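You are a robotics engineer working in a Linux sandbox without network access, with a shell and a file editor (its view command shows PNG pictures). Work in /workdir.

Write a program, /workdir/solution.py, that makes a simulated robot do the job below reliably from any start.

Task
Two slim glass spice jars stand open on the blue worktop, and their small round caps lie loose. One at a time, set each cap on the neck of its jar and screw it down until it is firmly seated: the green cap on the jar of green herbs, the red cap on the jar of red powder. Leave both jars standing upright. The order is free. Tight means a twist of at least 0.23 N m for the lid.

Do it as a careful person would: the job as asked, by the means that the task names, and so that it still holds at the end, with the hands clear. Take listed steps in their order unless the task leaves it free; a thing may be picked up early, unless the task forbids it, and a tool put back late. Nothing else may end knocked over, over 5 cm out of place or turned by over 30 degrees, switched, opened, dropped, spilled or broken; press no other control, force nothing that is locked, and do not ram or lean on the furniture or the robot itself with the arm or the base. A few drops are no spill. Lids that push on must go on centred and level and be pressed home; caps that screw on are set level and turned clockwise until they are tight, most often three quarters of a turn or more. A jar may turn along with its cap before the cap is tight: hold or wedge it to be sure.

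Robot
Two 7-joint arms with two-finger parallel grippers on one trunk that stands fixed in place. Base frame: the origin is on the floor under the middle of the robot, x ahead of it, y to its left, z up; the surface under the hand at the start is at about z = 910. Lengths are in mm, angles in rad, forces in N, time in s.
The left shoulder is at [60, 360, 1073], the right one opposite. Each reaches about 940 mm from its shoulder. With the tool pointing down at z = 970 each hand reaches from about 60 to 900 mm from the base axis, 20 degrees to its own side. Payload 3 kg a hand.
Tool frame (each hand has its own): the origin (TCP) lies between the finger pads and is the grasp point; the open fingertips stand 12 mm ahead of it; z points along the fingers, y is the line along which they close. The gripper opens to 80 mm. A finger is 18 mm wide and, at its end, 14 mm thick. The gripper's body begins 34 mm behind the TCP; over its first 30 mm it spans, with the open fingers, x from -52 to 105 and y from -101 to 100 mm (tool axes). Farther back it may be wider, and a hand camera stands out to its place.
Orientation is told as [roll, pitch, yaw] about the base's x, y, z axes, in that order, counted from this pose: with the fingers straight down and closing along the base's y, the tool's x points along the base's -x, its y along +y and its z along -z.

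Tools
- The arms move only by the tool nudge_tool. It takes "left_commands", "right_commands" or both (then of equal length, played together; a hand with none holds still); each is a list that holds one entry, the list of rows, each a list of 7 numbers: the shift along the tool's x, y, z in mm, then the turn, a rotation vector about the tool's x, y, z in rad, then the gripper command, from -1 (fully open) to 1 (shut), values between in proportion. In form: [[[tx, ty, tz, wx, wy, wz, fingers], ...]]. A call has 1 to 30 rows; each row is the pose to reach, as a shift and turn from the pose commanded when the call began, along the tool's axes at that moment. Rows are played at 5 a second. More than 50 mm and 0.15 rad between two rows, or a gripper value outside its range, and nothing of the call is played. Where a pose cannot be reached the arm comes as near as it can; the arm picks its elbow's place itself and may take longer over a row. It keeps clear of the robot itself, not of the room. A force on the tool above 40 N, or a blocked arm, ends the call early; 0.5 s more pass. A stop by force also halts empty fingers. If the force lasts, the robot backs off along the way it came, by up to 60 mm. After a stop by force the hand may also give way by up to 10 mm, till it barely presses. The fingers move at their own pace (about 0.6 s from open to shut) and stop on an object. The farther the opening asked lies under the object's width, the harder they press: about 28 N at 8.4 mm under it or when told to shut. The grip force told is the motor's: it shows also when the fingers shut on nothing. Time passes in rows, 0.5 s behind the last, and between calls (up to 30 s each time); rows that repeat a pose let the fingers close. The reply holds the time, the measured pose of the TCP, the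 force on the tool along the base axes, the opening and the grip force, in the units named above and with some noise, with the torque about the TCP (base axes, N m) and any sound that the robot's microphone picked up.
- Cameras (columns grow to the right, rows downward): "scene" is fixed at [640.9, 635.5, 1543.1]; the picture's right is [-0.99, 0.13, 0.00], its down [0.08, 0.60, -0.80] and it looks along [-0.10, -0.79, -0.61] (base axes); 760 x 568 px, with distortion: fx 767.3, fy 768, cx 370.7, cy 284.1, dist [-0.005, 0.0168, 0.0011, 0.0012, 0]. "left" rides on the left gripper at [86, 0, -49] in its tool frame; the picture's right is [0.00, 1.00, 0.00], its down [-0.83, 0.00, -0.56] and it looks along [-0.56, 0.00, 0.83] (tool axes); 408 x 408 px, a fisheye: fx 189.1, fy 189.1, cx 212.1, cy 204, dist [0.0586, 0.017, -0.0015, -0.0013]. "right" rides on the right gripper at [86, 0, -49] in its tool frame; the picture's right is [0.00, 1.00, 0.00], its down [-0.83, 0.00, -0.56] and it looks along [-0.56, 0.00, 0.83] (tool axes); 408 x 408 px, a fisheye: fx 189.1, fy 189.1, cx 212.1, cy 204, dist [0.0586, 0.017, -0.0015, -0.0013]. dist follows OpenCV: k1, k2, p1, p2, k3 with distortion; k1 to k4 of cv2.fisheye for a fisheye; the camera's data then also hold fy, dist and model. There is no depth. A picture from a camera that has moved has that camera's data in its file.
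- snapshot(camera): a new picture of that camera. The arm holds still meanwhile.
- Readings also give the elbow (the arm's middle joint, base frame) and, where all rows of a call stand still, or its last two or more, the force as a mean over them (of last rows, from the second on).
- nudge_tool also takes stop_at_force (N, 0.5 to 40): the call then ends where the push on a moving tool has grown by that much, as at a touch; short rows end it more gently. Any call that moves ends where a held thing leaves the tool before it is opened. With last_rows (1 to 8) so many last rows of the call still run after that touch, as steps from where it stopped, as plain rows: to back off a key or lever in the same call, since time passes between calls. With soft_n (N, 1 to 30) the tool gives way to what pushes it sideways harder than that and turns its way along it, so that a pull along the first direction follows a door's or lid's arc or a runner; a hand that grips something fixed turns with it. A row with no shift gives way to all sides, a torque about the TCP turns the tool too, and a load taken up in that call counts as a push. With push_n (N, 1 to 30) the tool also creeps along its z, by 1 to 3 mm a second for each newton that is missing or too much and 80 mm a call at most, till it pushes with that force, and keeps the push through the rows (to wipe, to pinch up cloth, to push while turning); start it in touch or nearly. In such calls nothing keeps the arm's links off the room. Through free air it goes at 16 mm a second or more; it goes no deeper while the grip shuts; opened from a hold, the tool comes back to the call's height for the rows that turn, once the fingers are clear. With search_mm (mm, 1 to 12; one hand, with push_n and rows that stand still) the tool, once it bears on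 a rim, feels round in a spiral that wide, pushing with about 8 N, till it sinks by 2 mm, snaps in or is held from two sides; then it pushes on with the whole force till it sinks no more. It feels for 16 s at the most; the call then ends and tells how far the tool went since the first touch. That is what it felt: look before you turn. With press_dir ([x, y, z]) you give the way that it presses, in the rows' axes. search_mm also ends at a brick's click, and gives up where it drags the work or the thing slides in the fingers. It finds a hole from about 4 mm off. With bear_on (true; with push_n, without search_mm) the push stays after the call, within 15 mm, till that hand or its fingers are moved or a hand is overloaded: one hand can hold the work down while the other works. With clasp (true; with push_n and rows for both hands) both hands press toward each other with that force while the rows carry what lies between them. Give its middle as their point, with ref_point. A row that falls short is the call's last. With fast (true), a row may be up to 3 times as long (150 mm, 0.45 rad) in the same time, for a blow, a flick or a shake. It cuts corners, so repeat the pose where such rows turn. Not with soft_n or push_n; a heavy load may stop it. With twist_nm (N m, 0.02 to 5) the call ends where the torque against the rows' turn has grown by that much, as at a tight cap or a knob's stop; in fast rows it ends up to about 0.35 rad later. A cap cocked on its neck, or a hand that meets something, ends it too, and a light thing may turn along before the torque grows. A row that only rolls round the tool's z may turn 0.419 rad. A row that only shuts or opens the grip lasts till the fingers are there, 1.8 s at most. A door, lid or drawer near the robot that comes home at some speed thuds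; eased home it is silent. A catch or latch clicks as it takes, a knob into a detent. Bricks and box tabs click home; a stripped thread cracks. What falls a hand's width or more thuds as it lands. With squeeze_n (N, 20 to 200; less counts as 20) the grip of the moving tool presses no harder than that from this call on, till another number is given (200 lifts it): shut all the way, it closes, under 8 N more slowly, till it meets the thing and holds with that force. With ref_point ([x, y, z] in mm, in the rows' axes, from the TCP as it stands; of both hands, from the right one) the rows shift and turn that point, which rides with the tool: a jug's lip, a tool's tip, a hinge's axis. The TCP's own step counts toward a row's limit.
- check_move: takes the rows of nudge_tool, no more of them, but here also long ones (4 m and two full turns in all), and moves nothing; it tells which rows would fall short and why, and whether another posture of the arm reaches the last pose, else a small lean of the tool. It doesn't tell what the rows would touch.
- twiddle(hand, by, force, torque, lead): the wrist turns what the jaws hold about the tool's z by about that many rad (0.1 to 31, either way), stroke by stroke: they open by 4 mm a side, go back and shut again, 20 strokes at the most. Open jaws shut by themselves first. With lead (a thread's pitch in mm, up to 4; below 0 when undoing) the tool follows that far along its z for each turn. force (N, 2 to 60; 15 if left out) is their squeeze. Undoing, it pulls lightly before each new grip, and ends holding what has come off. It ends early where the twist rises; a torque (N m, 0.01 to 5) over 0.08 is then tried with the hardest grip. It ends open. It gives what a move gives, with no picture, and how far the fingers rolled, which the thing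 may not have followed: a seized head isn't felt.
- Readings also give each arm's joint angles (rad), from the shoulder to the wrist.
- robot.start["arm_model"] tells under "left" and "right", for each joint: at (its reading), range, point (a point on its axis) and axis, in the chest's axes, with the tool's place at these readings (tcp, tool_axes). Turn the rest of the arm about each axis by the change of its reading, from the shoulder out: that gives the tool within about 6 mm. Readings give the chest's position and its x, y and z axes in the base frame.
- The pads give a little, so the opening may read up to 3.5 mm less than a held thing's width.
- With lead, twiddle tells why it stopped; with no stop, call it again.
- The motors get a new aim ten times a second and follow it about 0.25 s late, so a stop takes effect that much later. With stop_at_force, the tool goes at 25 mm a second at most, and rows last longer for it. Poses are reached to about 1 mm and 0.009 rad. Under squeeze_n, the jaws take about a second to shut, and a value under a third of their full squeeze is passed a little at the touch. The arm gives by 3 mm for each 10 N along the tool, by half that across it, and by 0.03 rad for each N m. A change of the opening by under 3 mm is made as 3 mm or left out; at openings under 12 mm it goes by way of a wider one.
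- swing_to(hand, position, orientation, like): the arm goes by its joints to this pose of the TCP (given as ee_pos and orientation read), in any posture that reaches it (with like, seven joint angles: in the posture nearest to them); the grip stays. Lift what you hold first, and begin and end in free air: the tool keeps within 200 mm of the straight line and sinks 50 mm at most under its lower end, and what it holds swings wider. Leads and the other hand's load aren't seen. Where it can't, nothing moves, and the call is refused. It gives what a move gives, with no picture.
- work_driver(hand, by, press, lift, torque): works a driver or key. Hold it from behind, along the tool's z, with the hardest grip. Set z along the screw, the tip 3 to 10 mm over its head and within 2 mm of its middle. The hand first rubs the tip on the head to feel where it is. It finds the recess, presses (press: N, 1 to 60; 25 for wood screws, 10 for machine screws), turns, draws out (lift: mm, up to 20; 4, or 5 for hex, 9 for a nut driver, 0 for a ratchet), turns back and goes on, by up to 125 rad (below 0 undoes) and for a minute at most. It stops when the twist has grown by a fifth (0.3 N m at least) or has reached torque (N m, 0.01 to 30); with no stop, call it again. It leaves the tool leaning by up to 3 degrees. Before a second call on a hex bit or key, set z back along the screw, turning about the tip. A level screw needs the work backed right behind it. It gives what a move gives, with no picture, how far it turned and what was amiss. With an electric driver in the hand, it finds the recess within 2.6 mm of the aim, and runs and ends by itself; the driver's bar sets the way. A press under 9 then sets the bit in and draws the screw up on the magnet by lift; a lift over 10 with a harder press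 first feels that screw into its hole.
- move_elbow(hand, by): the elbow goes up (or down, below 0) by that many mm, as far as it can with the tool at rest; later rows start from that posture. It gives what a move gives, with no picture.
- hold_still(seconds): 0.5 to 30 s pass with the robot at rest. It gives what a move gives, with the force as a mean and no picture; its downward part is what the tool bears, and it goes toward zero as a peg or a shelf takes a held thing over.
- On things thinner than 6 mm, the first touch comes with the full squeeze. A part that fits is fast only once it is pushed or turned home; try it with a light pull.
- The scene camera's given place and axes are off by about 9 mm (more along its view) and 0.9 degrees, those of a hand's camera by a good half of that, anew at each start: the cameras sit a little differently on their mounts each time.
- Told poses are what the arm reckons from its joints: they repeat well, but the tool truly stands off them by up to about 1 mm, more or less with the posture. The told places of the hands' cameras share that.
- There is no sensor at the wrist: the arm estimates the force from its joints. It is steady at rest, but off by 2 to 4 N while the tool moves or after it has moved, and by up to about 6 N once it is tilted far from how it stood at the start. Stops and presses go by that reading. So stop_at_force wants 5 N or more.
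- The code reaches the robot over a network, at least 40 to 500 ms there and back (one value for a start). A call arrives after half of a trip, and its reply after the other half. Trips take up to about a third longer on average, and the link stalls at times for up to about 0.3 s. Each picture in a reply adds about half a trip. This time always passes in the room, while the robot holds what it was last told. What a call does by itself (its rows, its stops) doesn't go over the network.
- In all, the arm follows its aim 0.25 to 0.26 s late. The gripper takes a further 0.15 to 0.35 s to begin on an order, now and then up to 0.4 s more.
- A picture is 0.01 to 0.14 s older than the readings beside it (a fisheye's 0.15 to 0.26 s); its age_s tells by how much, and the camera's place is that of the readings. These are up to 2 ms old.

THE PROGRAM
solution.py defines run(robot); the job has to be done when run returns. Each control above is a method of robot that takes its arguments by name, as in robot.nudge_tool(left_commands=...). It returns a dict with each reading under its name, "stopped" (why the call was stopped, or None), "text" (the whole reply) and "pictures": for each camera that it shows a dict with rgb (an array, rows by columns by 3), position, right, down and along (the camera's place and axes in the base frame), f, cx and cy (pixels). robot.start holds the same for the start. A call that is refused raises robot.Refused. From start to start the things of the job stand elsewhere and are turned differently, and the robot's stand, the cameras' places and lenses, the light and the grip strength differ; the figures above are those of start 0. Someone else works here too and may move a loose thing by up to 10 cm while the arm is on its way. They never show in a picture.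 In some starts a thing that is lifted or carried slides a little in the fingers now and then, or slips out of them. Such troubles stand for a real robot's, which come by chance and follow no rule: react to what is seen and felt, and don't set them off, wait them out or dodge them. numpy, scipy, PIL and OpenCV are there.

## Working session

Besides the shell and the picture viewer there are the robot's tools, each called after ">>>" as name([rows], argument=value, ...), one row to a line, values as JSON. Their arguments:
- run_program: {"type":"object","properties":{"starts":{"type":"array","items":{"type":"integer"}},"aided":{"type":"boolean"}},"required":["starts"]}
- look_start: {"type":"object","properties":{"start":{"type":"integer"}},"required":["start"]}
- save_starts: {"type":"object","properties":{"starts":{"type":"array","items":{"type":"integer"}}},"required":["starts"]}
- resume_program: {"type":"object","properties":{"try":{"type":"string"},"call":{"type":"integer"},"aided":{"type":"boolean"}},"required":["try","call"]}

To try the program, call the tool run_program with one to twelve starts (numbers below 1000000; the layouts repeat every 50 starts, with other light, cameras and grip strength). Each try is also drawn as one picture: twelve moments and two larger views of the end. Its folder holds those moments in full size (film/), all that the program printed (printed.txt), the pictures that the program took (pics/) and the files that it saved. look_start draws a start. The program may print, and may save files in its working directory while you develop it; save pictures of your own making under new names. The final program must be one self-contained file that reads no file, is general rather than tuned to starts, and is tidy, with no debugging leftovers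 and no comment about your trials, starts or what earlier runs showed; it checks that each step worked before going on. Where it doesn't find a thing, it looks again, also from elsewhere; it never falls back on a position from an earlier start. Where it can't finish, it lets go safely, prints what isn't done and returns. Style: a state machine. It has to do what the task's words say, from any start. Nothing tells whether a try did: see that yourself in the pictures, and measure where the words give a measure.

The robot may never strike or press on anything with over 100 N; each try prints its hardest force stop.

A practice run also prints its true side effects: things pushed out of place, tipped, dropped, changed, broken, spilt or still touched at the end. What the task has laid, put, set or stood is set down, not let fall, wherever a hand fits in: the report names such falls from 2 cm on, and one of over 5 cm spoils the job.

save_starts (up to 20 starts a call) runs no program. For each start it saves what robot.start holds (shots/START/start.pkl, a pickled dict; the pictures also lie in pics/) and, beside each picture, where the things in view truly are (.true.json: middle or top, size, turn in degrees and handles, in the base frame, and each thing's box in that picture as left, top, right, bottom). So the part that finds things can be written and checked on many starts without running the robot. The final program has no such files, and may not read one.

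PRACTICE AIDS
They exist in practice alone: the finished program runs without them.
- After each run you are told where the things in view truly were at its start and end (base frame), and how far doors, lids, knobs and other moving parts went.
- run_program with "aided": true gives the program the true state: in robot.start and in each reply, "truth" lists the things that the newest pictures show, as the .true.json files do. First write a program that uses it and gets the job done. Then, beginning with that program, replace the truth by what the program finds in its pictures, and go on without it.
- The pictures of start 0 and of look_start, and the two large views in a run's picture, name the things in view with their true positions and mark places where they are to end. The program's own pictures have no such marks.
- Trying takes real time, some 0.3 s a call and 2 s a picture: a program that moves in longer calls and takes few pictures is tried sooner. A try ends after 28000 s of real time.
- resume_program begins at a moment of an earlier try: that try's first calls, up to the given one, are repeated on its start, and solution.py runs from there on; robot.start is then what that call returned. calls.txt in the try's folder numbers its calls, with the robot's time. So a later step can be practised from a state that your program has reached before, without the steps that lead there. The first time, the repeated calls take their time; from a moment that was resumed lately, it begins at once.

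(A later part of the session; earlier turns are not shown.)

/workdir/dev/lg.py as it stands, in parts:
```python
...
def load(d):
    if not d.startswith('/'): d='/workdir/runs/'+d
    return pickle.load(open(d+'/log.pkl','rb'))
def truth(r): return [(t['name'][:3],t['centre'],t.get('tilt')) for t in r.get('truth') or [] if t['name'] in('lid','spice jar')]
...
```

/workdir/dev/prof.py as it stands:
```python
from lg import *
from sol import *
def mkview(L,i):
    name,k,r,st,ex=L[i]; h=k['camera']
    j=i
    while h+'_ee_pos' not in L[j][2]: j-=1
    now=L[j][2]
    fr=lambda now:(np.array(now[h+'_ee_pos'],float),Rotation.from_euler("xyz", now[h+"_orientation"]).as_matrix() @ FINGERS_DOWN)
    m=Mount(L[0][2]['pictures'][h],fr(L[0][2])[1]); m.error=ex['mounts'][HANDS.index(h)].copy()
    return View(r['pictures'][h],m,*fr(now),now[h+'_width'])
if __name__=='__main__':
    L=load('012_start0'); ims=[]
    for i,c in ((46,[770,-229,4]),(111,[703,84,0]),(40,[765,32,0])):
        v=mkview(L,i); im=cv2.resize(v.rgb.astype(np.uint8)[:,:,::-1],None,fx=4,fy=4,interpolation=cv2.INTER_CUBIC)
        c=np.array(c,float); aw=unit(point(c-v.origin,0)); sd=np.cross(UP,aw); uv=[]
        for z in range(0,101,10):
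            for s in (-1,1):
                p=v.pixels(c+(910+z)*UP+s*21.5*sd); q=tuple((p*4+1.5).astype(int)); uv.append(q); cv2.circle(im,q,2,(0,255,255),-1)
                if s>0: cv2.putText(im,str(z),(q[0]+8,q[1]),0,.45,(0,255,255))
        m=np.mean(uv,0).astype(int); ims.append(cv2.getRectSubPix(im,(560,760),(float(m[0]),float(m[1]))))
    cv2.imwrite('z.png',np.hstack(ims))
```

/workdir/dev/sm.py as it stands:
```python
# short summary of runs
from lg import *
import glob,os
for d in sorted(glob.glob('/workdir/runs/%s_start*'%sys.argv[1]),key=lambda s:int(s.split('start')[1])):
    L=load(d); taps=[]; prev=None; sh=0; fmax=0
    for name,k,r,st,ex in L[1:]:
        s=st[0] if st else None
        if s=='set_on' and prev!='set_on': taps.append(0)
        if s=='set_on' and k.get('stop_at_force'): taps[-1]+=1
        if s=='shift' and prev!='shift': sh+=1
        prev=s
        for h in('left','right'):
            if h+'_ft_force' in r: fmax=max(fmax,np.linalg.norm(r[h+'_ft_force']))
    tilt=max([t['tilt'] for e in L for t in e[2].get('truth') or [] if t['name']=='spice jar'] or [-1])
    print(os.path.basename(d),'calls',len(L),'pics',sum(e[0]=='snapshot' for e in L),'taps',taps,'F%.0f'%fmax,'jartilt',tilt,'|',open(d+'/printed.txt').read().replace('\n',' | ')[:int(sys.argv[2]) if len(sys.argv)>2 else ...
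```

>>> run_program(starts=[13,23,24,25,26,27,28,29,30,31,32,34], aided=true)

```text
start 13: the program ran to its end; ended at 394 s after 243 calls; force stops 0; side effects: none; picture: runs/035_start13/film.png
truly, at the start (base frame, mm): spice jar middle [623.0, -105.0, 960.0], turned 52.0 degrees; spice jar middle [686.0, -216.0, 960.0], turned -152.0 degrees; lid middle [620.0, -243.0, 919.0], turned -90.0 degrees; lid middle [620.0, -43.0, 919.0], turned -90.0 degrees; corner drawer middle [705.0, -285.0, 770.0], slid to 0.0 (shut 0.0, open 380.0); batter bowl middle [477.0, -710.0, 978.0], turned -66.0 degrees
truly, at the end (base frame, mm): spice jar middle [654.0, -122.0, 960.0], turned 50.0 degrees; spice jar middle [685.0, -216.0, 960.0], turned -154.0 degrees; batter bowl middle [477.0, -710.0, 978.0], turned -66.0 degrees; cooker front right knob middle [548.0, 473.0, 857.0], turned to 180.0 degrees (shut 180.0, open 0.0); cooker oven dial middle [548.0, 342.0, 857.0], turned to 0.0 degrees (shut 0.0, open 260.0); baking sheet middle [151.0, -699.0, 915.0], turned -90.0 degrees; cooker back right knob middle [548.0, 604.0, 857.0], turned to 180.0 degrees (shut 180.0, open 0.0)
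truly, parts that move: corner drawer slides from 0 (shut) to 380 (open) mm: 0 at the start, 0 to 0 on the way, 0 at the end; cooker oven dial turns from 0 (shut) to 260 (open) degrees: 0 at the start, 0 to 0 on the way, 0 at the end; cooker-side drawer slides from 0 (shut) to 380 (open) mm: 0 at the start, 0 to 0 on the way, 0 at the end; cooker front right knob turns from 180 (shut) to 0 (open) degrees: 180 at the start, 180 to 180 on the way, 180 at the end; cooker back right knob turns from 180 (shut) to 0 (open) degrees: 180 at the start, 180 to 180 on the way, 180 at the end
total 4.76 0.27
total 4.79 0.02
Both caps are on tight.

start 23: the program ran to its end; ended at 374 s after 218 calls; force stops 0; side effects: none; picture: runs/035_start23/film.png
truly, at the start (base frame, mm): spice jar middle [561.0, -84.0, 960.0], turned 39.0 degrees; spice jar middle [777.0, -262.0, 960.0], turned -109.0 degrees; lid middle [601.0, 20.0, 919.0], turned -90.0 degrees; lid middle [601.0, -180.0, 919.0], turned -90.0 degrees; cooker oven dial middle [498.0, 342.0, 857.0], turned to 0.0 degrees (shut 0.0, open 260.0); cooker-side drawer middle [655.0, 80.0, 771.0], slid to 0.0 (shut 0.0, open 380.0)
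truly, at the end (base frame, mm): spice jar middle [561.0, -84.0, 960.0], turned 38.0 degrees; spice jar middle [770.0, -256.0, 960.0], turned -110.0 degrees; batter bowl middle [427.0, -710.0, 978.0], turned -66.0 degrees; cooker front right knob middle [498.0, 473.0, 857.0], turned to 180.0 degrees (shut 180.0, open 0.0); cooker oven dial middle [498.0, 342.0, 857.0], turned to 0.0 degrees (shut 0.0, open 260.0); cooker back right knob middle [498.0, 604.0, 857.0], turned to 180.0 degrees (shut 180.0, open 0.0)
truly, parts that move: cooker oven dial turns from 0 (shut) to 260 (open) degrees: 0 at the start, 0 to 0 on the way, 0 at the end; cooker-side drawer slides from 0 (shut) to 380 (open) mm: 0 at the start, 0 to 0 on the way, 0 at the end; cooker front right knob turns from 180 (shut) to 0 (open) degrees: 180 at the start, 180 to 180 on the way, 180 at the end; cooker back right knob turns from 180 (shut) to 0 (open) degrees: 180 at the start, 180 to 180 on the way, 180 at the end; corner drawer slides from 0 (shut) to 380 (open) mm: 0 at the start, 0 to 0 on the way, 0 at the end
total 4.76 0.03
total 4.78 0.04
Both caps are on tight.

start 24: the program ran to its end; ended at 358 s after 185 calls; force stops 0; side effects: none; picture: runs/035_start24/film.png
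truly, at the start (base frame, mm): spice jar middle [673.0, -15.0, 960.0], turned 91.0 degrees; spice jar middle [470.0, -257.0, 960.0], turned -24.0 degrees; lid middle [570.0, 80.0, 919.0], turned -90.0 degrees; cooker oven dial middle [498.0, 292.0, 857.0], turned to 0.0 degrees (shut 0.0, open 260.0); lid middle [570.0, -120.0, 919.0], turned -90.0 degrees; batter bowl middle [427.0, -760.0, 978.0], turned -66.0 degrees
truly, at the end (base frame, mm): spice jar middle [673.0, -15.0, 960.0], turned 89.0 degrees; spice jar middle [468.0, -257.0, 960.0], turned -27.0 degrees; lid middle [468.0, -257.0, 1004.0], turned -2.0 degrees; cooker front right knob middle [498.0, 423.0, 857.0], turned to 180.0 degrees (shut 180.0, open 0.0); cooker back right knob middle [498.0, 554.0, 857.0], turned to 180.0 degrees (shut 180.0, open 0.0); cooker oven dial middle [498.0, 292.0, 857.0], turned to 0.0 degrees (shut 0.0, open 260.0); batter bowl middle [427.0, -760.0, 978.0], turned -66.0 degrees
truly, parts that move: cooker oven dial turns from 0 (shut) to 260 (open) degrees: 0 at the start, 0 to 0 on the way, 0 at the end; cooker-side drawer slides from 0 (shut) to 380 (open) mm: 0 at the start, 0 to 0 on the way, 0 at the end; cooker front right knob turns from 180 (shut) to 0 (open) degrees: 180 at the start, 180 to 180 on the way, 180 at the end; cooker back right knob turns from 180 (shut) to 0 (open) degrees: 180 at the start, 180 to 180 on the way, 180 at the end; corner drawer slides from 0 (shut) to 380 (open) mm: 0 at the start, 0 to 0 on the way, 0 at the end
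total 4.76 0.02
total 4.76 0.02
Both caps are on tight.

start 25: the program ran to its end; ended at 429 s after 199 calls; force stops 0; side effects: none; picture: runs/035_start25/film.png
truly, at the start (base frame, mm): spice jar middle [740.0, -133.0, 960.0], turned -25.0 degrees; spice jar middle [425.0, -178.0, 960.0], turned 17.0 degrees; lid middle [521.0, 20.0, 919.0], turned -90.0 degrees; lid middle [521.0, -180.0, 919.0], turned -90.0 degrees; cooker-side drawer middle [556.0, 80.0, 771.0], slid to 0.0 (shut 0.0, open 380.0); cooker oven dial middle [398.0, 342.0, 857.0], turned to 0.0 degrees (shut 0.0, open 260.0)
truly, at the end (base frame, mm): spice jar middle [740.0, -133.0, 960.0], turned -32.0 degrees; spice jar middle [425.0, -177.0, 960.0], turned 13.0 degrees; lid middle [425.0, -177.0, 1004.0], turned -4.0 degrees; cooker front right knob middle [398.0, 473.0, 857.0], turned to 180.0 degrees (shut 180.0, open 0.0); cooker oven dial middle [398.0, 342.0, 857.0], turned to 0.0 degrees (shut 0.0, open 260.0); batter bowl middle [327.0, -710.0, 978.0], turned -66.0 degrees
truly, parts that move: cooker-side drawer slides from 0 (shut) to 380 (open) mm: 0 at the start, 0 to 0 on the way, 0 at the end; cooker oven dial turns from 0 (shut) to 260 (open) degrees: 0 at the start, 0 to 0 on the way, 0 at the end; cooker front right knob turns from 180 (shut) to 0 (open) degrees: 180 at the start, 180 to 180 on the way, 180 at the end; corner drawer slides from 0 (shut) to 380 (open) mm: 0 at the start, 0 to 0 on the way, 0 at the end; cooker back right knob turns from 180 (shut) to 0 (open) degrees: 180 at the start, 180 to 180 on the way, 180 at the end
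shift: the green jar has slid in the fingers
total 4.97 0.03
total 4.84 0.05
Both caps are on tight.

start 26: the program ran to its end; ended at 343 s after 177 calls; force stops 0; side effects: none; picture: runs/035_start26/film.png
truly, at the start (base frame, mm): spice jar middle [634.0, 42.0, 960.0], turned -99.0 degrees; spice jar middle [602.0, -223.0, 960.0], turned 83.0 degrees; lid middle [520.0, -233.0, 919.0], turned -90.0 degrees; lid middle [520.0, -33.0, 919.0], turned -90.0 degrees; cooker oven dial middle [448.0, 342.0, 857.0], turned to 0.0 degrees (shut 0.0, open 260.0); cooker-side drawer middle [606.0, 80.0, 771.0], slid to 0.0 (shut 0.0, open 380.0); batter bowl middle [377.0, -711.0, 978.0], turned -66.0 degrees; corner drawer middle [605.0, -285.0, 770.0], slid to 0.0 (shut 0.0, open 380.0)
truly, at the end (base frame, mm): spice jar middle [650.0, 72.0, 960.0], turned -105.0 degrees; spice jar middle [601.0, -224.0, 960.0], turned 81.0 degrees; cooker front right knob middle [448.0, 473.0, 857.0], turned to 180.0 degrees (shut 180.0, open 0.0); batter bowl middle [377.0, -711.0, 978.0], turned -66.0 degrees; cooker oven dial middle [448.0, 342.0, 857.0], turned to 0.0 degrees (shut 0.0, open 260.0); lid middle [601.0, -224.0, 1004.0], turned -2.0 degrees
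truly, parts that move: cooker oven dial turns from 0 (shut) to 260 (open) degrees: 0 at the start, 0 to 0 on the way, 0 at the end; cooker-side drawer slides from 0 (shut) to 380 (open) mm: 0 at the start, 0 to 0 on the way, 0 at the end; corner drawer slides from 0 (shut) to 380 (open) mm: 0 at the start, 0 to 0 on the way, 0 at the end; cooker front right knob turns from 180 (shut) to 0 (open) degrees: 180 at the start, 180 to 180 on the way, 180 at the end; cooker back right knob turns from 180 (shut) to 0 (open) degrees: 180 at the start, 180 to 180 on the way, 180 at the end
total 4.85 0.03
total 4.76 0.02
Both caps are on tight.

start 27: the program ran to its end; ended at 559 s after 269 calls; force stops 0; side effects: none; picture: runs/035_start27/film.png
truly, at the start (base frame, mm): spice jar middle [483.0, -185.0, 960.0], turned -132.0 degrees; spice jar middle [602.0, -328.0, 960.0], turned -86.0 degrees; lid middle [409.0, 20.0, 919.0], turned -90.0 degrees; lid middle [409.0, -180.0, 919.0], turned -90.0 degrees; batter bowl middle [377.0, -710.0, 978.0], turned -66.0 degrees
truly, at the end (base frame, mm): spice jar middle [483.0, -186.0, 960.0], turned -135.0 degrees; spice jar middle [622.0, -294.0, 960.0], turned -92.0 degrees; lid middle [483.0, -186.0, 1004.0], turned -3.0 degrees; batter bowl middle [377.0, -710.0, 978.0], turned -66.0 degrees; cooker front right knob middle [448.0, 473.0, 857.0], turned to 180.0 degrees (shut 180.0, open 0.0); cooker oven dial middle [448.0, 342.0, 857.0], turned to 0.0 degrees (shut 0.0, open 260.0); lid middle [622.0, -294.0, 1004.0], turned -4.0 degrees; cooker back right knob middle [448.0, 604.0, 857.0], turned to 180.0 degrees (shut 180.0, open 0.0)
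truly, parts that move: cooker-side drawer slides from 0 (shut) to 380 (open) mm: 0 at the start, 0 to 0 on the way, 0 at the end; cooker oven dial turns from 0 (shut) to 260 (open) degrees: 0 at the start, 0 to 0 on the way, 0 at the end; cooker front right knob turns from 180 (shut) to 0 (open) degrees: 180 at the start, 180 to 180 on the way, 180 at the end; cooker back right knob turns from 180 (shut) to 0 (open) degrees: 180 at the start, 180 to 180 on the way, 180 at the end; corner drawer slides from 0 (shut) to 380 (open) mm: 0 at the start, 0 to 0 on the way, 0 at the end
total 4.78 0.17
total 4.79 0.03
shift: the red jar has slid in the fingers
shift: the red jar has slid in the fingers
Both caps are on tight.

start 28: the program ran to its end; ended at 408 s after 243 calls; force stops 0; side effects: none; picture: runs/035_start28/film.png
truly, at the start (base frame, mm): spice jar middle [726.0, -36.0, 960.0], turned -101.0 degrees; spice jar middle [765.0, -177.0, 960.0], turned -26.0 degrees; lid middle [620.0, 163.0, 919.0], turned -90.0 degrees; lid middle [620.0, -37.0, 919.0], turned -90.0 degrees; cooker oven dial middle [548.0, 342.0, 857.0], turned to 0.0 degrees (shut 0.0, open 260.0); corner drawer middle [705.0, -285.0, 770.0], slid to 0.0 (shut 0.0, open 380.0); cooker-side drawer middle [706.0, 80.0, 771.0], slid to 0.0 (shut 0.0, open 380.0); cooker front right knob middle [548.0, 473.0, 857.0], turned to 180.0 degrees (shut 180.0, open 0.0); red canister lid middle [1050.0, -357.0, 1065.0], turned -90.0 degrees
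truly, at the end (base frame, mm): spice jar middle [689.0, -37.0, 960.0], turned -106.0 degrees; spice jar middle [764.0, -178.0, 960.0], turned -32.0 degrees; batter bowl middle [477.0, -711.0, 978.0], turned -66.0 degrees; cooker front right knob middle [548.0, 473.0, 857.0], turned to 180.0 degrees (shut 180.0, open 0.0); cooker oven dial middle [548.0, 342.0, 857.0], turned to 0.0 degrees (shut 0.0, open 260.0); baking sheet middle [150.0, -699.0, 915.0], turned -90.0 degrees; cooker back right knob middle [548.0, 604.0, 857.0], turned to 180.0 degrees (shut 180.0, open 0.0)
truly, parts that move: cooker oven dial turns from 0 (shut) to 260 (open) degrees: 0 at the start, 0 to 0 on the way, 0 at the end; corner drawer slides from 0 (shut) to 380 (open) mm: 0 at the start, 0 to 0 on the way, 0 at the end; cooker-side drawer slides from 0 (shut) to 380 (open) mm: 0 at the start, 0 to 0 on the way, 0 at the end; cooker front right knob turns from 180 (shut) to 0 (open) degrees: 180 at the start, 180 to 180 on the way, 180 at the end; cooker back right knob turns from 180 (shut) to 0 (open) degrees: 180 at the start, 180 to 180 on the way, 180 at the end
total 4.8 0.04
total 4.82 0.02
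Both caps are on tight.

start 29: the program ran to its end; ended at 540 s after 337 calls; force stops 0; side effects: none; picture: runs/035_start29/film.png
truly, at the start (base frame, mm): spice jar middle [720.0, -97.0, 960.0], turned 171.0 degrees; spice jar middle [663.0, -291.0, 960.0], turned 122.0 degrees; lid middle [466.0, -30.0, 919.0], turned -90.0 degrees; lid middle [466.0, -230.0, 919.0], turned -90.0 degrees; batter bowl middle [427.0, -760.0, 978.0], turned -66.0 degrees; cooker oven dial middle [498.0, 292.0, 857.0], turned to 0.0 degrees (shut 0.0, open 260.0); red canister lid middle [896.0, -550.0, 1065.0], turned -90.0 degrees
truly, at the end (base frame, mm): spice jar middle [702.0, -67.0, 960.0], turned 163.0 degrees; spice jar middle [662.0, -299.0, 960.0], turned 119.0 degrees; cooker front right knob middle [498.0, 423.0, 857.0], turned to 180.0 degrees (shut 180.0, open 0.0); cooker back right knob middle [498.0, 554.0, 857.0], turned to 180.0 degrees (shut 180.0, open 0.0); lid middle [662.0, -299.0, 1004.0], turned -1.0 degrees; cooker oven dial middle [498.0, 292.0, 857.0], turned to 0.0 degrees (shut 0.0, open 260.0); batter bowl middle [427.0, -760.0, 978.0], turned -66.0 degrees
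truly, parts that move: cooker oven dial turns from 0 (shut) to 260 (open) degrees: 0 at the start, 0 to 0 on the way, 0 at the end; cooker-side drawer slides from 0 (shut) to 380 (open) mm: 0 at the start, 0 to 0 on the way, 0 at the end; cooker front right knob turns from 180 (shut) to 0 (open) degrees: 180 at the start, 180 to 180 on the way, 180 at the end; cooker back right knob turns from 180 (shut) to 0 (open) degrees: 180 at the start, 180 to 180 on the way, 180 at the end; corner drawer slides from 0 (shut) to 380 (open) mm: 0 at the start, 0 to 0 on the way, 0 at the end
set_on: the cap doesn't go over the neck
total 4.85 0.02
total 4.81 0.05
Both caps are on tight.

start 30: the program ran to its end; ended at 367 s after 217 calls; force stops 0; side effects: none; picture: runs/035_start30/film.png
truly, at the start (base frame, mm): spice jar middle [551.0, -11.0, 960.0], turned 83.0 degrees; spice jar middle [788.0, -115.0, 960.0], turned -2.0 degrees; lid middle [620.0, 69.0, 919.0], turned -90.0 degrees; cooker oven dial middle [548.0, 342.0, 857.0], turned to 0.0 degrees (shut 0.0, open 260.0); lid middle [620.0, -131.0, 919.0], turned -90.0 degrees; cooker front right knob middle [548.0, 473.0, 857.0], turned to 180.0 degrees (shut 180.0, open 0.0); cooker-side drawer middle [705.0, 80.0, 771.0], slid to 0.0 (shut 0.0, open 380.0)
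truly, at the end (base frame, mm): spice jar middle [550.0, -11.0, 960.0], turned 74.0 degrees; spice jar middle [788.0, -116.0, 960.0], turned -12.0 degrees; batter bowl middle [477.0, -710.0, 978.0], turned -66.0 degrees; cooker front right knob middle [548.0, 473.0, 857.0], turned to 180.0 degrees (shut 180.0, open 0.0); cooker oven dial middle [548.0, 342.0, 857.0], turned to 0.0 degrees (shut 0.0, open 260.0); baking sheet middle [151.0, -699.0, 915.0], turned -90.0 degrees; cooker back right knob middle [548.0, 604.0, 857.0], turned to 180.0 degrees (shut 180.0, open 0.0)
truly, parts that move: cooker oven dial turns from 0 (shut) to 260 (open) degrees: 0 at the start, 0 to 0 on the way, 0 at the end; cooker front right knob turns from 180 (shut) to 0 (open) degrees: 180 at the start, 180 to 180 on the way, 180 at the end; cooker-side drawer slides from 0 (shut) to 380 (open) mm: 0 at the start, 0 to 0 on the way, 0 at the end; cooker back right knob turns from 180 (shut) to 0 (open) degrees: 180 at the start, 180 to 180 on the way, 180 at the end; corner drawer slides from 0 (shut) to 380 (open) mm: 0 at the start, 0 to 0 on the way, 0 at the end
total 4.88 0.04
total 4.92 0.1
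Both caps are on tight.

start 31: the program ran to its end; ended at 531 s after 307 calls; force stops 0; side effects: none; picture: runs/035_start31/film.png
truly, at the start (base frame, mm): spice jar middle [777.0, 3.0, 960.0], turned -116.0 degrees; spice jar middle [809.0, -84.0, 960.0], turned -106.0 degrees; lid middle [570.0, 74.0, 919.0], turned -90.0 degrees; lid middle [570.0, -126.0, 919.0], turned -90.0 degrees; cooker oven dial middle [498.0, 292.0, 857.0], turned to 0.0 degrees (shut 0.0, open 260.0); cooker front right knob middle [498.0, 423.0, 857.0], turned to 180.0 degrees (shut 180.0, open 0.0); corner drawer middle [655.0, -335.0, 770.0], slid to 0.0 (shut 0.0, open 380.0); cooker-side drawer middle [655.0, 30.0, 771.0], slid to 0.0 (shut 0.0, open 380.0)
truly, at the end (base frame, mm): spice jar middle [776.0, 3.0, 960.0], turned -126.0 degrees; spice jar middle [809.0, -85.0, 960.0], turned -111.0 degrees; cooker front right knob middle [498.0, 423.0, 857.0], turned to 180.0 degrees (shut 180.0, open 0.0); cooker back right knob middle [498.0, 554.0, 857.0], turned to 180.0 degrees (shut 180.0, open 0.0); cooker oven dial middle [498.0, 292.0, 857.0], turned to 0.0 degrees (shut 0.0, open 260.0); batter bowl middle [427.0, -760.0, 978.0], turned -66.0 degrees
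truly, parts that move: cooker oven dial turns from 0 (shut) to 260 (open) degrees: 0 at the start, 0 to 0 on the way, 0 at the end; cooker front right knob turns from 180 (shut) to 0 (open) degrees: 180 at the start, 180 to 180 on the way, 180 at the end; corner drawer slides from 0 (shut) to 380 (open) mm: 0 at the start, 0 to 0 on the way, 0 at the end; cooker-side drawer slides from 0 (shut) to 380 (open) mm: 0 at the start, 0 to 0 on the way, 0 at the end; cooker back right knob turns from 180 (shut) to 0 (open) degrees: 180 at the start, 180 to 180 on the way, 180 at the end
shift: the red jar has slid in the fingers
total 5.05 0.15
total 4.92 0.04
shift: the red jar doesn't hang straight in the fingers
Both caps are on tight.

start 32: the program ran to its end; ended at 401 s after 239 calls; force stops 0; side effects: none; picture: runs/035_start32/film.png
truly, at the start (base frame, mm): spice jar middle [761.0, -48.0, 960.0], turned 30.0 degrees; spice jar middle [726.0, -286.0, 960.0], turned -121.0 degrees; lid middle [612.0, -230.0, 919.0], turned -90.0 degrees; lid middle [612.0, -30.0, 919.0], turned -90.0 degrees; cooker oven dial middle [498.0, 292.0, 857.0], turned to 0.0 degrees (shut 0.0, open 260.0)
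truly, at the end (base frame, mm): spice jar middle [759.0, -50.0, 960.0], turned 29.0 degrees; spice jar middle [732.0, -281.0, 960.0], turned -124.0 degrees; cooker front right knob middle [498.0, 423.0, 857.0], turned to 180.0 degrees (shut 180.0, open 0.0); cooker back right knob middle [498.0, 554.0, 857.0], turned to 180.0 degrees (shut 180.0, open 0.0); cooker oven dial middle [498.0, 292.0, 857.0], turned to 0.0 degrees (shut 0.0, open 260.0); batter bowl middle [427.0, -760.0, 978.0], turned -66.0 degrees
truly, parts that move: cooker oven dial turns from 0 (shut) to 260 (open) degrees: 0 at the start, 0 to 0 on the way, 0 at the end; cooker-side drawer slides from 0 (shut) to 380 (open) mm: 0 at the start, 0 to 0 on the way, 0 at the end; cooker front right knob turns from 180 (shut) to 0 (open) degrees: 180 at the start, 180 to 180 on the way, 180 at the end; cooker back right knob turns from 180 (shut) to 0 (open) degrees: 180 at the start, 180 to 180 on the way, 180 at the end; corner drawer slides from 0 (shut) to 380 (open) mm: 0 at the start, 0 to 0 on the way, 0 at the end
total 4.75 0.15
total 4.77 0.03
Both caps are on tight.

start 34: the program ran to its end; ended at 404 s after 215 calls; force stops 0; side effects: none; picture: runs/035_start34/film.png
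truly, at the start (base frame, mm): spice jar middle [426.0, -209.0, 960.0], turned -62.0 degrees; spice jar middle [721.0, -238.0, 960.0], turned -90.0 degrees; lid middle [520.0, -19.0, 919.0], turned -90.0 degrees; lid middle [520.0, -219.0, 919.0], turned -90.0 degrees; batter bowl middle [377.0, -710.0, 978.0], turned -66.0 degrees; cooker-side drawer middle [605.0, 80.0, 771.0], slid to 0.0 (shut 0.0, open 380.0); cooker oven dial middle [448.0, 342.0, 857.0], turned to 0.0 degrees (shut 0.0, open 260.0)
truly, at the end (base frame, mm): spice jar middle [426.0, -207.0, 960.0], turned -65.0 degrees; spice jar middle [681.0, -230.0, 960.0], turned -92.0 degrees; lid middle [426.0, -207.0, 1004.0], turned -7.0 degrees; cooker front right knob middle [448.0, 473.0, 857.0], turned to 180.0 degrees (shut 180.0, open 0.0); batter bowl middle [377.0, -710.0, 978.0], turned -66.0 degrees; cooker oven dial middle [448.0, 342.0, 857.0], turned to 0.0 degrees (shut 0.0, open 260.0); cooker back right knob middle [448.0, 604.0, 857.0], turned to 180.0 degrees (shut 180.0, open 0.0); lid middle [681.0, -230.0, 1004.0], turned -5.0 degrees
truly, parts that move: cooker-side drawer slides from 0 (shut) to 380 (open) mm: 0 at the start, 0 to 0 on the way, 0 at the end; cooker oven dial turns from 0 (shut) to 260 (open) degrees: 0 at the start, 0 to 0 on the way, 0 at the end; cooker front right knob turns from 180 (shut) to 0 (open) degrees: 180 at the start, 180 to 180 on the way, 180 at the end; cooker back right knob turns from 180 (shut) to 0 (open) degrees: 180 at the start, 180 to 180 on the way, 180 at the end; corner drawer slides from 0 (shut) to 380 (open) mm: 0 at the start, 0 to 0 on the way, 0 at the end
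total 4.76 0.02
fetch_cap: the green jar doesn't show where it should
total 4.79 0.03
Both caps are on tight.
```

```bash
cd /workdir/dev; python sm.py 035; cat taps.py | head -40; python al.py 035
```

```text
035_start13 calls 244 pics 63 taps [1, 3] F7 jartilt 1 | 
035_start23 calls 219 pics 46 taps [1, 5] F9 jartilt 1 | 
035_start24 calls 186 pics 24 taps [3, 8] F6 jartilt 0 | 
035_start25 calls 200 pics 41 taps [2, 1] F8 jartilt 3 | 
035_start26 calls 178 pics 30 taps [3, 1] F8 jartilt 1 | 
035_start27 calls 270 pics 58 taps [1, 1] F8 jartilt 5 | 
035_start28 calls 244 pics 50 taps [1, 8] F6 jartilt 1 | 
035_start29 calls 338 pics 56 taps [25, 1, 1] F8 jartilt 1 | 
035_start30 calls 218 pics 42 taps [7, 1] F8 jartilt 1 | 
035_start31 calls 308 pics 83 taps [1, 1] F6 jartilt 5 | 
035_start32 calls 240 pics 60 taps [1, 1] F9 jartilt 1 | 
035_start34 calls 216 pics 38 taps [1, 8] F8 jartilt 2 | 
from lg import *
import glob,os,re
from scipy.spatial.transform import Rotation as R
np.set_printoptions(precision=1,suppress=True,linewidth=220,sign=' ')
for d in sorted(sum([glob.glob('/workdir/runs/%s_start*'%a) for a in sys.argv[1:]],[])):
    L=load(d); T=[]; TR={}
    for i,(name,k,r,st,ex) in enumerate(L[1:],1):
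        h='left' if 'left_commands' in k else 'right'
        if st[:3]==['fetch_cap','take','grip']:
            col=re.search(r"colour='(\w+)'",ex['step'])[1]; g=np.array(r[h+'_ee_pos'])[:2]; A=R.from_euler('xyz',r[h+'_orientation']).as_matrix()@np.diag([-1,1,-1.]); A=A[:2,:2]; cap=ex['places']['cap',col]; jar=ex['places']['jar',col]; T=[]; lids=[]
        if st[0]=='set_on' and k.get('stop_at_force'):
            T.append(np.array(r[h+'_ee_pos'])[:2])
        if st[0] in('set_on','fetch_cap') and h+'_ee_pos' in r and r[h+'_width']<45:
            for t in r.get('truth') or []:
                if t['name']=='lid' and np.linalg.norm(np.array(t['centre'])-r[h+'_ee_pos'])<12: lids.append(np.array(t['centre'])[:2]-r[h+'_ee_pos'][:2])
        if st[:2]==['set_on','fingers']:
            tj=[np.array(t['centre'][:2]) for t in r.get('truth') or [] if t['name']=='spice jar' and np.linalg.norm(t['centre'][:2]-jar)<20]
            print(os.path.basename(d).ljust(12),col[0],h[0],'n%2d'%len(T),'jar',jar.round(),'face%4.0f'%np.degrees(np.arctan2(A[1,0],A[0,0])),'capoff',(cap-g)@A,'last-first',(T[-1]-T[0])@A,'base',T[-1]-T[0],'truejar-est',(tj[0]-jar) if tj else None,'truelid-tcp',np.mean(lids,0) if lids else None)
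```

View /workdir/dev/z.png

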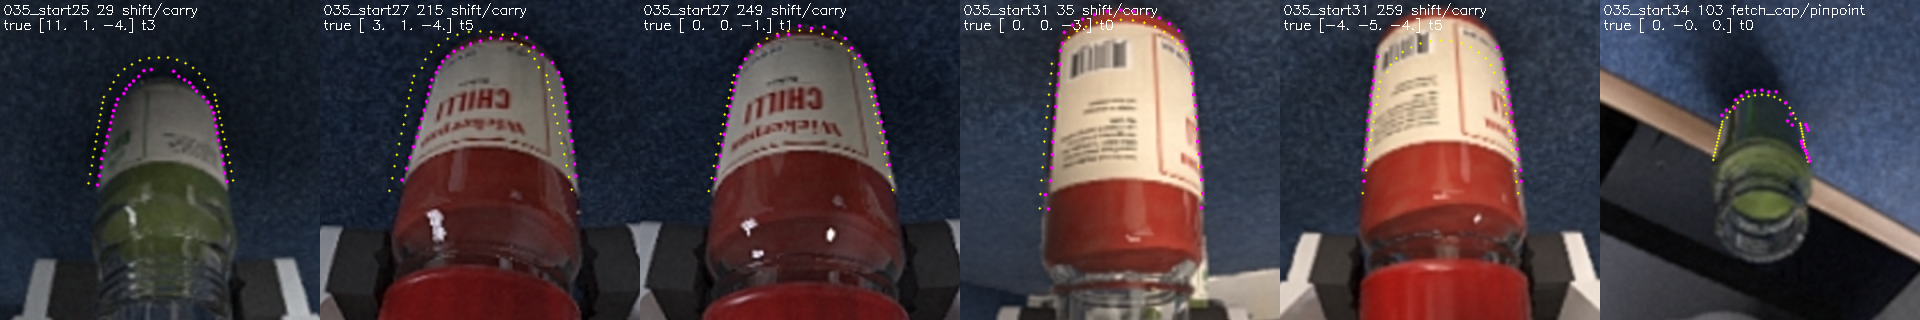

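```bash
cd /workdir/dev; python taps.py 035 030 | cut -c1-200; python - <<'EOF'
from lg import *
L=load('035_start29'); n=0
for i,(name,k,r,st,ex) in enumerate(L):
    if st[:1]==['set_on'] and k.get('stop_at_force'):
        h='left' if 'left_commands' in k else 'right'; p=np.array(r[h+'_ee_pos'])
        print(i,h[0],p,np.array(r[h+'_orientation'])*57.3,np.array(r[h+'_ft_force']),[(t[0],t[1],t[2]) for t in truth(r) if np.linalg.norm(np.array(t[1][:2])-p[:2])<20])
EOF
```

```text
030_start10  r r n 1 jar [ 620. -291.] face-150 capoff [ 0.4 -0.5] last-first [ 0.  0.] base [ 0.  0.] truejar-est [ 1.2  0.6] truelid-tcp [ 0.   0.3]
030_start10  g r n 1 jar [682. -79.] face-120 capoff [-0.3 -0.5] last-first [ 0.  0.] base [ 0.  0.] truejar-est [11.2 -6.1] truelid-tcp [ 0.5  1. ]
030_start13  r r n 1 jar [ 622.   96.] face-135 capoff [-0.3  0. ] last-first [ 0.  0.] base [ 0.  0.] truejar-est [ 1.3 -0.1] truelid-tcp [ 0.8  1.4]
030_start13  g r n 4 jar [ 657. -106.] face -75 capoff [-0.2  0.1] last-first [ 0.3 -1.5] base [ 1.5  0.1] truejar-est [ 1.2 -0.2] truelid-tcp [-0.4  0.6]
030_start14  g r n 1 jar [ 681. -171.] face 180 capoff [-0.4 -0.2] last-first [ 0.  0.] base [ 0.  0.] truejar-est [ 0.4 -0.4] truelid-tcp [ 1.  -0.4]
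030_start14  r r n 3 jar [ 529. -350.] face-165 capoff [ 0.2  0.7] last-first [-0.8 -0.1] base [ 0.8  0.1] truejar-est [ 0.4  0.3] truelid-tcp [-0.2 -0.5]
030_start15  r r n 1 jar [ 681. -229.] face 180 capoff [ 0.5 -0.3] last-first [ 0.  0.] base [ 0.  0.] truejar-est [-0.1 -7.8] truelid-tcp [ 0.3 -0.1]
030_start15  g r n 1 jar [ 504. -297.] face-165 capoff [-0.1  0.3] last-first [ 0.  0.] base [ 0.  0.] truejar-est [ 0.3 -0.8] truelid-tcp [ 1.  0.]
030_start17  r l n 1 jar [651. -78.] face  75 capoff [-0.3  0. ] last-first [ 0.  0.] base [ 0.  0.] truejar-est [ 0.1 -1.5] truelid-tcp [-0.1  0.6]
030_start17  g l n 1 jar [ 651.  101.] face  60 capoff [-0.2 -0.3] last-first [ 0.  0.] base [ 0.  0.] truejar-est [ 0.1  2.1] truelid-tcp [-0.2  0.8]
030_start18  g r n 1 jar [ 694. -125.] face-165 capoff [-0.4  0.2] last-first [ 0.  0.] base [ 0.  0.] truejar-est [-0.6 -0.3] truelid-tcp [ 0.1  0.7]
030_start18  r r n 1 jar [ 590. -141.] face -90 capoff [-0.2  0.1] last-first [ 0.  0.] base [ 0.  0.] truejar-est [-0.7  1.1] truelid-tcp [-0.2  1. ]
030_start19  g l n 4 jar [ 657.    4.] face  30 capoff [ 0.1  0.3] last-first [-0.6  1.4] base [ 0.2 -1.5] truejar-est [-0.1 -1.6] truelid-tcp [-0.6 -0.3]
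030_start19  r r n 1 jar [ 621. -290.] face-180 capoff [-0.3  0.4] last-first [ 0.  0.] base [ 0.  0.] truejar-est [ -0.7 -11.9] truelid-tcp [-0.1 -0.4]
030_start2   g r n 1 jar [ 680. -230.] face 180 capoff [ 0.4 -0.1] last-first [ 0.  0.] base [ 0.  0.] truejar-est [-0.6  0.8] truelid-tcp [-0. -0.]
030_start2   r r n 1 jar [679. -20.] face-165 capoff [ 0.7  0.3] last-first [ 0.  0.] base [ 0.  0.] truejar-est [ 1.6 -0.1] truelid-tcp [-0.5 -0. ]
030_start20  g l n 4 jar [ 641.  152.] face  45 capoff [-0.2 -0.1] last-first [ 0.6 -0.3] base [ 0.2  0.6] truejar-est [ 0.9 -0.8] truelid-tcp [-0.2 -0.8]
030_start20  r l n 1 jar [631. -38.] face  30 capoff [-0.2  0.2] last-first [ 0.  0.] base [ 0.  0.] truejar-est [ 1.6 -0.1] truelid-tcp [-0.7 -0.5]
030_start21  g r n 1 jar [700. -95.] face-105 capoff [ 0.3 -0.6] last-first [ 0.  0.] base [ 0.  0.] truejar-est [-1.1 -0.2] truelid-tcp [ 0.4  0.1]
030_start21  r l n 1 jar [ 592. -110.] face  90 capoff [ 0.2 -0.4] last-first [ 0.  0.] base [ 0.  0.] truejar-est [ 0.  -0.2] truelid-tcp [-0.2 -0.1]
030_start22  g l n 1 jar [614. -27.] face  30 capoff [-0.1  0.4] last-first [ 0.  0.] base [ 0.  0.] truejar-est [ 0.9  1. ] truelid-tcp [ 0.8  0.3]
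030_start22  r r n 1 jar [ 531. -231.] face-135 capoff [-0.6  0.5] last-first [ 0.  0.] base [ 0.  0.] truejar-est [ 7.1 -8.1] truelid-tcp [ 0.7  0.5]
030_start66  r r n 2 jar [ 549. -176.] face -30 capoff [ 0.2 -0.1] last-first [-1.  -0.8] base [-0.5  1.2] truejar-est [-0.2 -0.1] truelid-tcp [ 0.3 -0.2]
030_start66  g l n 8 jar [422. -77.] face  90 capoff [-0.4  0.2] last-first [-1.1  1.1] base [ 1.1 -1.1] truejar-est [ 1.9 -0.1] truelid-tcp [ 0.1 -0.1]
035_start13  r r n 1 jar [ 650.   70.] face-135 capoff [-0.3 -0.1] last-first [ 0.  0.] base [ 0.  0.] truejar-est [ 0.1  0.9] truelid-tcp [ 0.8  1. ]
035_start13  g r n 3 jar [ 654. -123.] face-105 capoff [ 0.  -0.2] last-first [ 0.5  0.3] base [-0.4 -0.4] truejar-est [ 0.4  1.5] truelid-tcp [ 0.1  1.2]
035_start23  g l n 1 jar [561. -84.] face  30 capoff [-0.4  0.1] last-first [ 0.  0.] base [ 0.  0.] truejar-est [ 1.6  0.4] truelid-tcp [ 0.3  0.3]
035_start23  r r n 5 jar [681. -81.] face-105 capoff [-0.2  0.3] last-first [ 0.2 -1.2] base [ 1.1 -0.5] truejar-est [ 1.2 -0. ] truelid-tcp [-0.   1.4]
035_start24  g l n 3 jar [674. -15.] face  30 capoff [ 0.  -0.2] last-first [-0.7 -0.2] base [-0.7 -0.2] truejar-est [-0.7 -0.2] truelid-tcp [ 0.1 -0.2]
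035_start24  r l n 8 jar [ 469. -257.] face  90 capoff [ 0.1  0.2] last-first [ 0.6  0.9] base [ 0.9  0.6] truejar-est [ 1.3  0.4] truelid-tcp [-0.6 -0.3]
035_start25  g r n 2 jar [ 692. -139.] face-165 capoff [ 0.1 -0.2] last-first [ 1.8  0.6] base [-1.9  0.1] truejar-est [-5.4 -1.6] truelid-tcp [ 0.2  0.5]
035_start25  r l n 1 jar [ 425. -179.] face  30 capoff [-0.6  0.1] last-first [ 0.  0.] base [ 0.  0.] truejar-est [ 0.1  0.9] truelid-tcp [ 0.1  0.1]
035_start26  g l n 3 jar [ 650.   72.] face  30 capoff [ 0.3  0.2] last-first [ 1.   1.2] base [ 1.5 -0.5] truejar-est [ 0.5 -0.9] truelid-tcp [-0.2  0.2]
035_start26  r r n 1 jar [ 602. -224.] face-135 capoff [ 0.  -0.3] last-first [ 0.  0.] base [ 0.  0.] truejar-est [ 0.1 -0.1] truelid-tcp [ 0.2  0.3]
035_start27  g l n 1 jar [ 483. -185.] face  15 capoff [ 0.1 -0.1] last-first [ 0.  0.] base [ 0.  0.] truejar-est [ 1.2 -0.9] truelid-tcp [ 1.2  0.3]
035_start27  r r n 1 jar [ 681. -226.] face-120 capoff [-0.7  0.8] last-first [ 0.  0.] base [ 0.  0.] truejar-est [ 0.4  1. ] truelid-tcp [ 0.3  1.3]
035_start28  r r n 1 jar [ 620. -260.] face-150 capoff [-0.1 -0.3] last-first [ 0.  0.] base [ 0.  0.] truejar-est [-0.3  0.7] truelid-tcp [ 0.3  0.3]
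035_start28  g l n 8 jar [689. -35.] face  45 capoff [ 0.2  0.5] last-first [-1.2  0.8] base [-0.3 -1.4] truejar-est [ 0.5 -2. ] truelid-tcp [ 1.1  0.7]
035_start29  g r n 1 jar [703. -67.] face-165 capoff [ 0.   0.1] last-first [ 0.  0.] base [ 0.  0.] truejar-est [ 0.7  0.9] truelid-tcp [ 0.5  0.8]
035_start29  r r n 1 jar [ 590. -261.] face 165 capoff [-0.1  0.3] last-first [ 0.  0.] base [ 0.  0.] truejar-est [ 1.7 -0.3] truelid-tcp [ 0.2  0. ]
035_start30  g l n 7 jar [551. -10.] face  30 capoff [-0.5  0.1] last-first [-1.7  0.1] base [-1.4 -0.9] truejar-est [-0.6 -1.6] truelid-tcp [ 0.9  0.1]
035_start30  r r n 1 jar [681. -19.] face-105 capoff [-0.6  0.2] last-first [ 0.  0.] base [ 0.  0.] truejar-est [ 1.2 -0.9] truelid-tcp [ 1.   0.5]
035_start31  r r n 1 jar [ 651. -259.] face 180 capoff [ 0.6 -0.2] last-first [ 0.  0.] base [ 0.  0.] truejar-est [ 0.4  0.2] truelid-tcp [-0.1 -0.6]
035_start31  g l n 1 jar [ 680.   10.] face  30 capoff [-0.1 -0.6] last-first [ 0.  0.] base [ 0.  0.] truejar-est [ 0.2  0.4] truelid-tcp [ 0.7  0.4]
035_start32  g r n 1 jar [680. -80.] face-180 capoff [-0.4  0.3] last-first [ 0.  0.] base [ 0.  0.] truejar-est [ 0.5 -0.3] truelid-tcp [ 1.1 -0.2]
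035_start32  r r n 1 jar [ 530. -350.] face-180 capoff [-0.3  0. ] last-first [ 0.  0.] base [ 0.  0.] truejar-est [ 0.3 -0.2] truelid-tcp [ 1. -0.]
035_start34  r r n 1 jar [ 681. -230.] face -45 capoff [-0.   0.2] last-first [ 0.  0.] base [ 0.  0.] truejar-est [-1.1  0. ] truelid-tcp [-0.6  0.2]
035_start34  g l n 8 jar [ 425. -208.] face  60 capoff [ 0.5  0.1] last-first [-2.   0.7] base [-0.4 -2.1] truejar-est [-4.4  1.4] truelid-tcp [ 0.9  1.5]
52 r [ 703.4  -67.1 1023.1] [ 0.1 -0.1 15.2] [1.1 0.2 0.3] [('spi', [703.0, -67.0, 960.0], 0), ('lid', [704.0, -67.0, 1018.0], 0)]
56 r [ 702.   -65.7 1023.5] [ 0.1 -0.1 15.2] [ 1.1  0.3 -0.1] [('spi', [703.0, -67.0, 960.0], 0), ('lid', [702.0, -65.0, 1019.0], 0)]
60 r [ 702.2  -67.  1023. ] [ 0.1 -0.1 14.7] [ 0.5 -1.3 -0.7] [('spi', [703.0, -67.0, 960.0], 0), ('lid', [703.0, -66.0, 1019.0], 0)]
64 r [ 703.7  -65.9 1023.6] [ 0.  -0.2 15.2] [ 1.3 -0.4 -0.4] [('spi', [703.0, -67.0, 960.0], 0), ('lid', [704.0, -65.0, 1019.0], 0)]
68 r [ 703.3  -68.6 1023.4] [ 0.   0.2 15.1] [ 1.7 -1.6  0.2] [('spi', [703.0, -67.0, 960.0], 0), ('lid', [704.0, -68.0, 1019.0], 0)]
72 r [ 702.   -67.1 1023. ] [ 0.1 -0.4 15.1] [ 1.9 -0.4 -1.2] [('spi', [703.0, -67.0, 960.0], 0), ('lid', [702.0, -67.0, 1018.0], 0)]
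76 r [ 702.3  -68.3 1023.6] [-0.3  0.2 14.8] [ 2.   0.2 -0.2] [('spi', [703.0, -67.0, 960.0], 0), ('lid', [702.0, -68.0, 1019.0], 0)]
80 r [ 701.7  -66.9 1023.4] [ 0.1  0.  14.8] [ 1.9 -0.5  0.4] [('spi', [703.0, -67.0, 960.0], 0), ('lid', [702.0, -66.0, 1019.0], 0)]
84 r [ 704.9  -67.1 1023.5] [ 0.1  0.  15.3] [ 2.8 -0.3 -0.1] [('spi', [703.0, -67.0, 960.0], 0), ('lid', [705.0, -67.0, 1019.0], 0)]
88 r [ 701.7  -68.  1023.5] [ 0.1 -0.3 15.3] [ 0.9 -1.8  1.2] [('spi', [703.0, -67.0, 960.0], 0), ('lid', [702.0, -68.0, 1019.0], 0)]
92 r [ 700.4  -65.4 1023.5] [-0.3  0.  15.3] [1.3 0.  1.1] [('spi', [703.0, -67.0, 960.0], 0), ('lid', [701.0, -65.0, 1019.0], 0)]
96 r [ 703.   -64.7 1023.6] [ 0.2 -0.1 15.1] [0.3 0.4 1.9] [('spi', [703.0, -67.0, 960.0], 0), ('lid', [703.0, -64.0, 1019.0], 0)]
100 r [ 699.9  -66.8 1023.6] [ 0.   0.3 14.6] [0.3 1.5 2.5] [('spi', [703.0, -67.0, 960.0], 0), ('lid', [700.0, -66.0, 1019.0], 0)]
104 r [ 704.3  -68.2 1023.6] [-0.1 -0.2 15.1] [ 1.2 -0.1  1.4] [('spi', [703.0, -67.0, 960.0], 0), ('lid', [705.0, -68.0, 1019.0], 0)]
108 r [ 705.5  -64.8 1023.6] [ 0.   0.1 14.8] [ 0.2 -1.1  2.6] [('spi', [703.0, -67.0, 960.0], 0), ('lid', [706.0, -64.0, 1019.0], 0)]
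111 r [ 701.1  -68.1 1023.3] [ 0.  -0.3 14.7] [ 1.4 -0.5  0.5] [('spi', [703.0, -67.0, 960.0], 0), ('lid', [701.0, -68.0, 1019.0], 0)]
115 r [ 701.8  -70.  1023.7] [ 0.  -0.3 15.2] [ 0.4 -1.2  1.1] [('spi', [703.0, -67.0, 960.0], 0), ('lid', [702.0, -69.0, 1019.0], 0)]
119 r [ 701.6  -64.3 1023.5] [ 0.   0.1 15.2] [1.8 0.5 1.2] [('spi', [703.0, -67.0, 960.0], 0), ('lid', [702.0, -64.0, 1019.0], 0)]
123 r [ 705.4  -65.6 1023.5] [ 0.   0.2 14.7] [ 2.7  0.1 -0.1] [('spi', [703.0, -67.0, 960.0], 0), ('lid', [706.0, -65.0, 1019.0], 0)]
127 r [ 703.9  -69.2 1023.6] [ 0.4 -0.1 14.7] [2.2 0.4 0.3] [('spi', [703.0, -67.0, 960.0], 0), ('lid', [704.0, -69.0, 1019.0], 0)]
131 r [ 704.9  -64.2 1023.6] [-0.1  0.1 15.2] [ 0.9 -3.   1. ] [('spi', [703.0, -67.0, 960.0], 0), ('lid', [705.0, -64.0, 1019.0], 0)]
135 r [ 700.6  -68.4 1023.5] [-0.1  0.1 15.2] [ 0.8 -2.1  0.6] [('spi', [703.0, -67.0, 960.0], 0), ('lid', [701.0, -68.0, 1019.0], 0)]
138 r [ 706.3  -67.8 1023.4] [-0.1  0.2 14.7] [ 1.  -0.9  1.1] [('spi', [703.0, -67.0, 960.0], 0), ('lid', [707.0, -67.0, 1019.0], 0)]
142 r [ 703.3  -63.2 1023.6] [-0.1  0.1 15.2] [ 1.2 -0.9  0.9] [('spi', [703.0, -67.0, 960.0], 0), ('lid', [704.0, -63.0, 1019.0], 0)]
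146 r [ 703.6  -66.8 1023.2] [-0.1  0.2 15.2] [ 1.6 -2.   0.1] [('spi', [703.0, -67.0, 960.0], 0), ('lid', [704.0, -66.0, 1019.0], 0)]
186 r [ 703.6  -67.1 1011.8] [ 0.2 -0.3 15. ] [ 0.4 -0.6  1.4] [('spi', [704.0, -66.0, 960.0], 0), ('lid', [704.0, -66.0, 1008.0], 0)]
272 r [ 591.3 -260.7 1011.8] [ -0.2   0.2 -15.1] [ 1.6 -0.7 -0.5] [('spi', [592.0, -261.0, 960.0], 0), ('lid', [591.0, -261.0, 1008.0], 0)]
```

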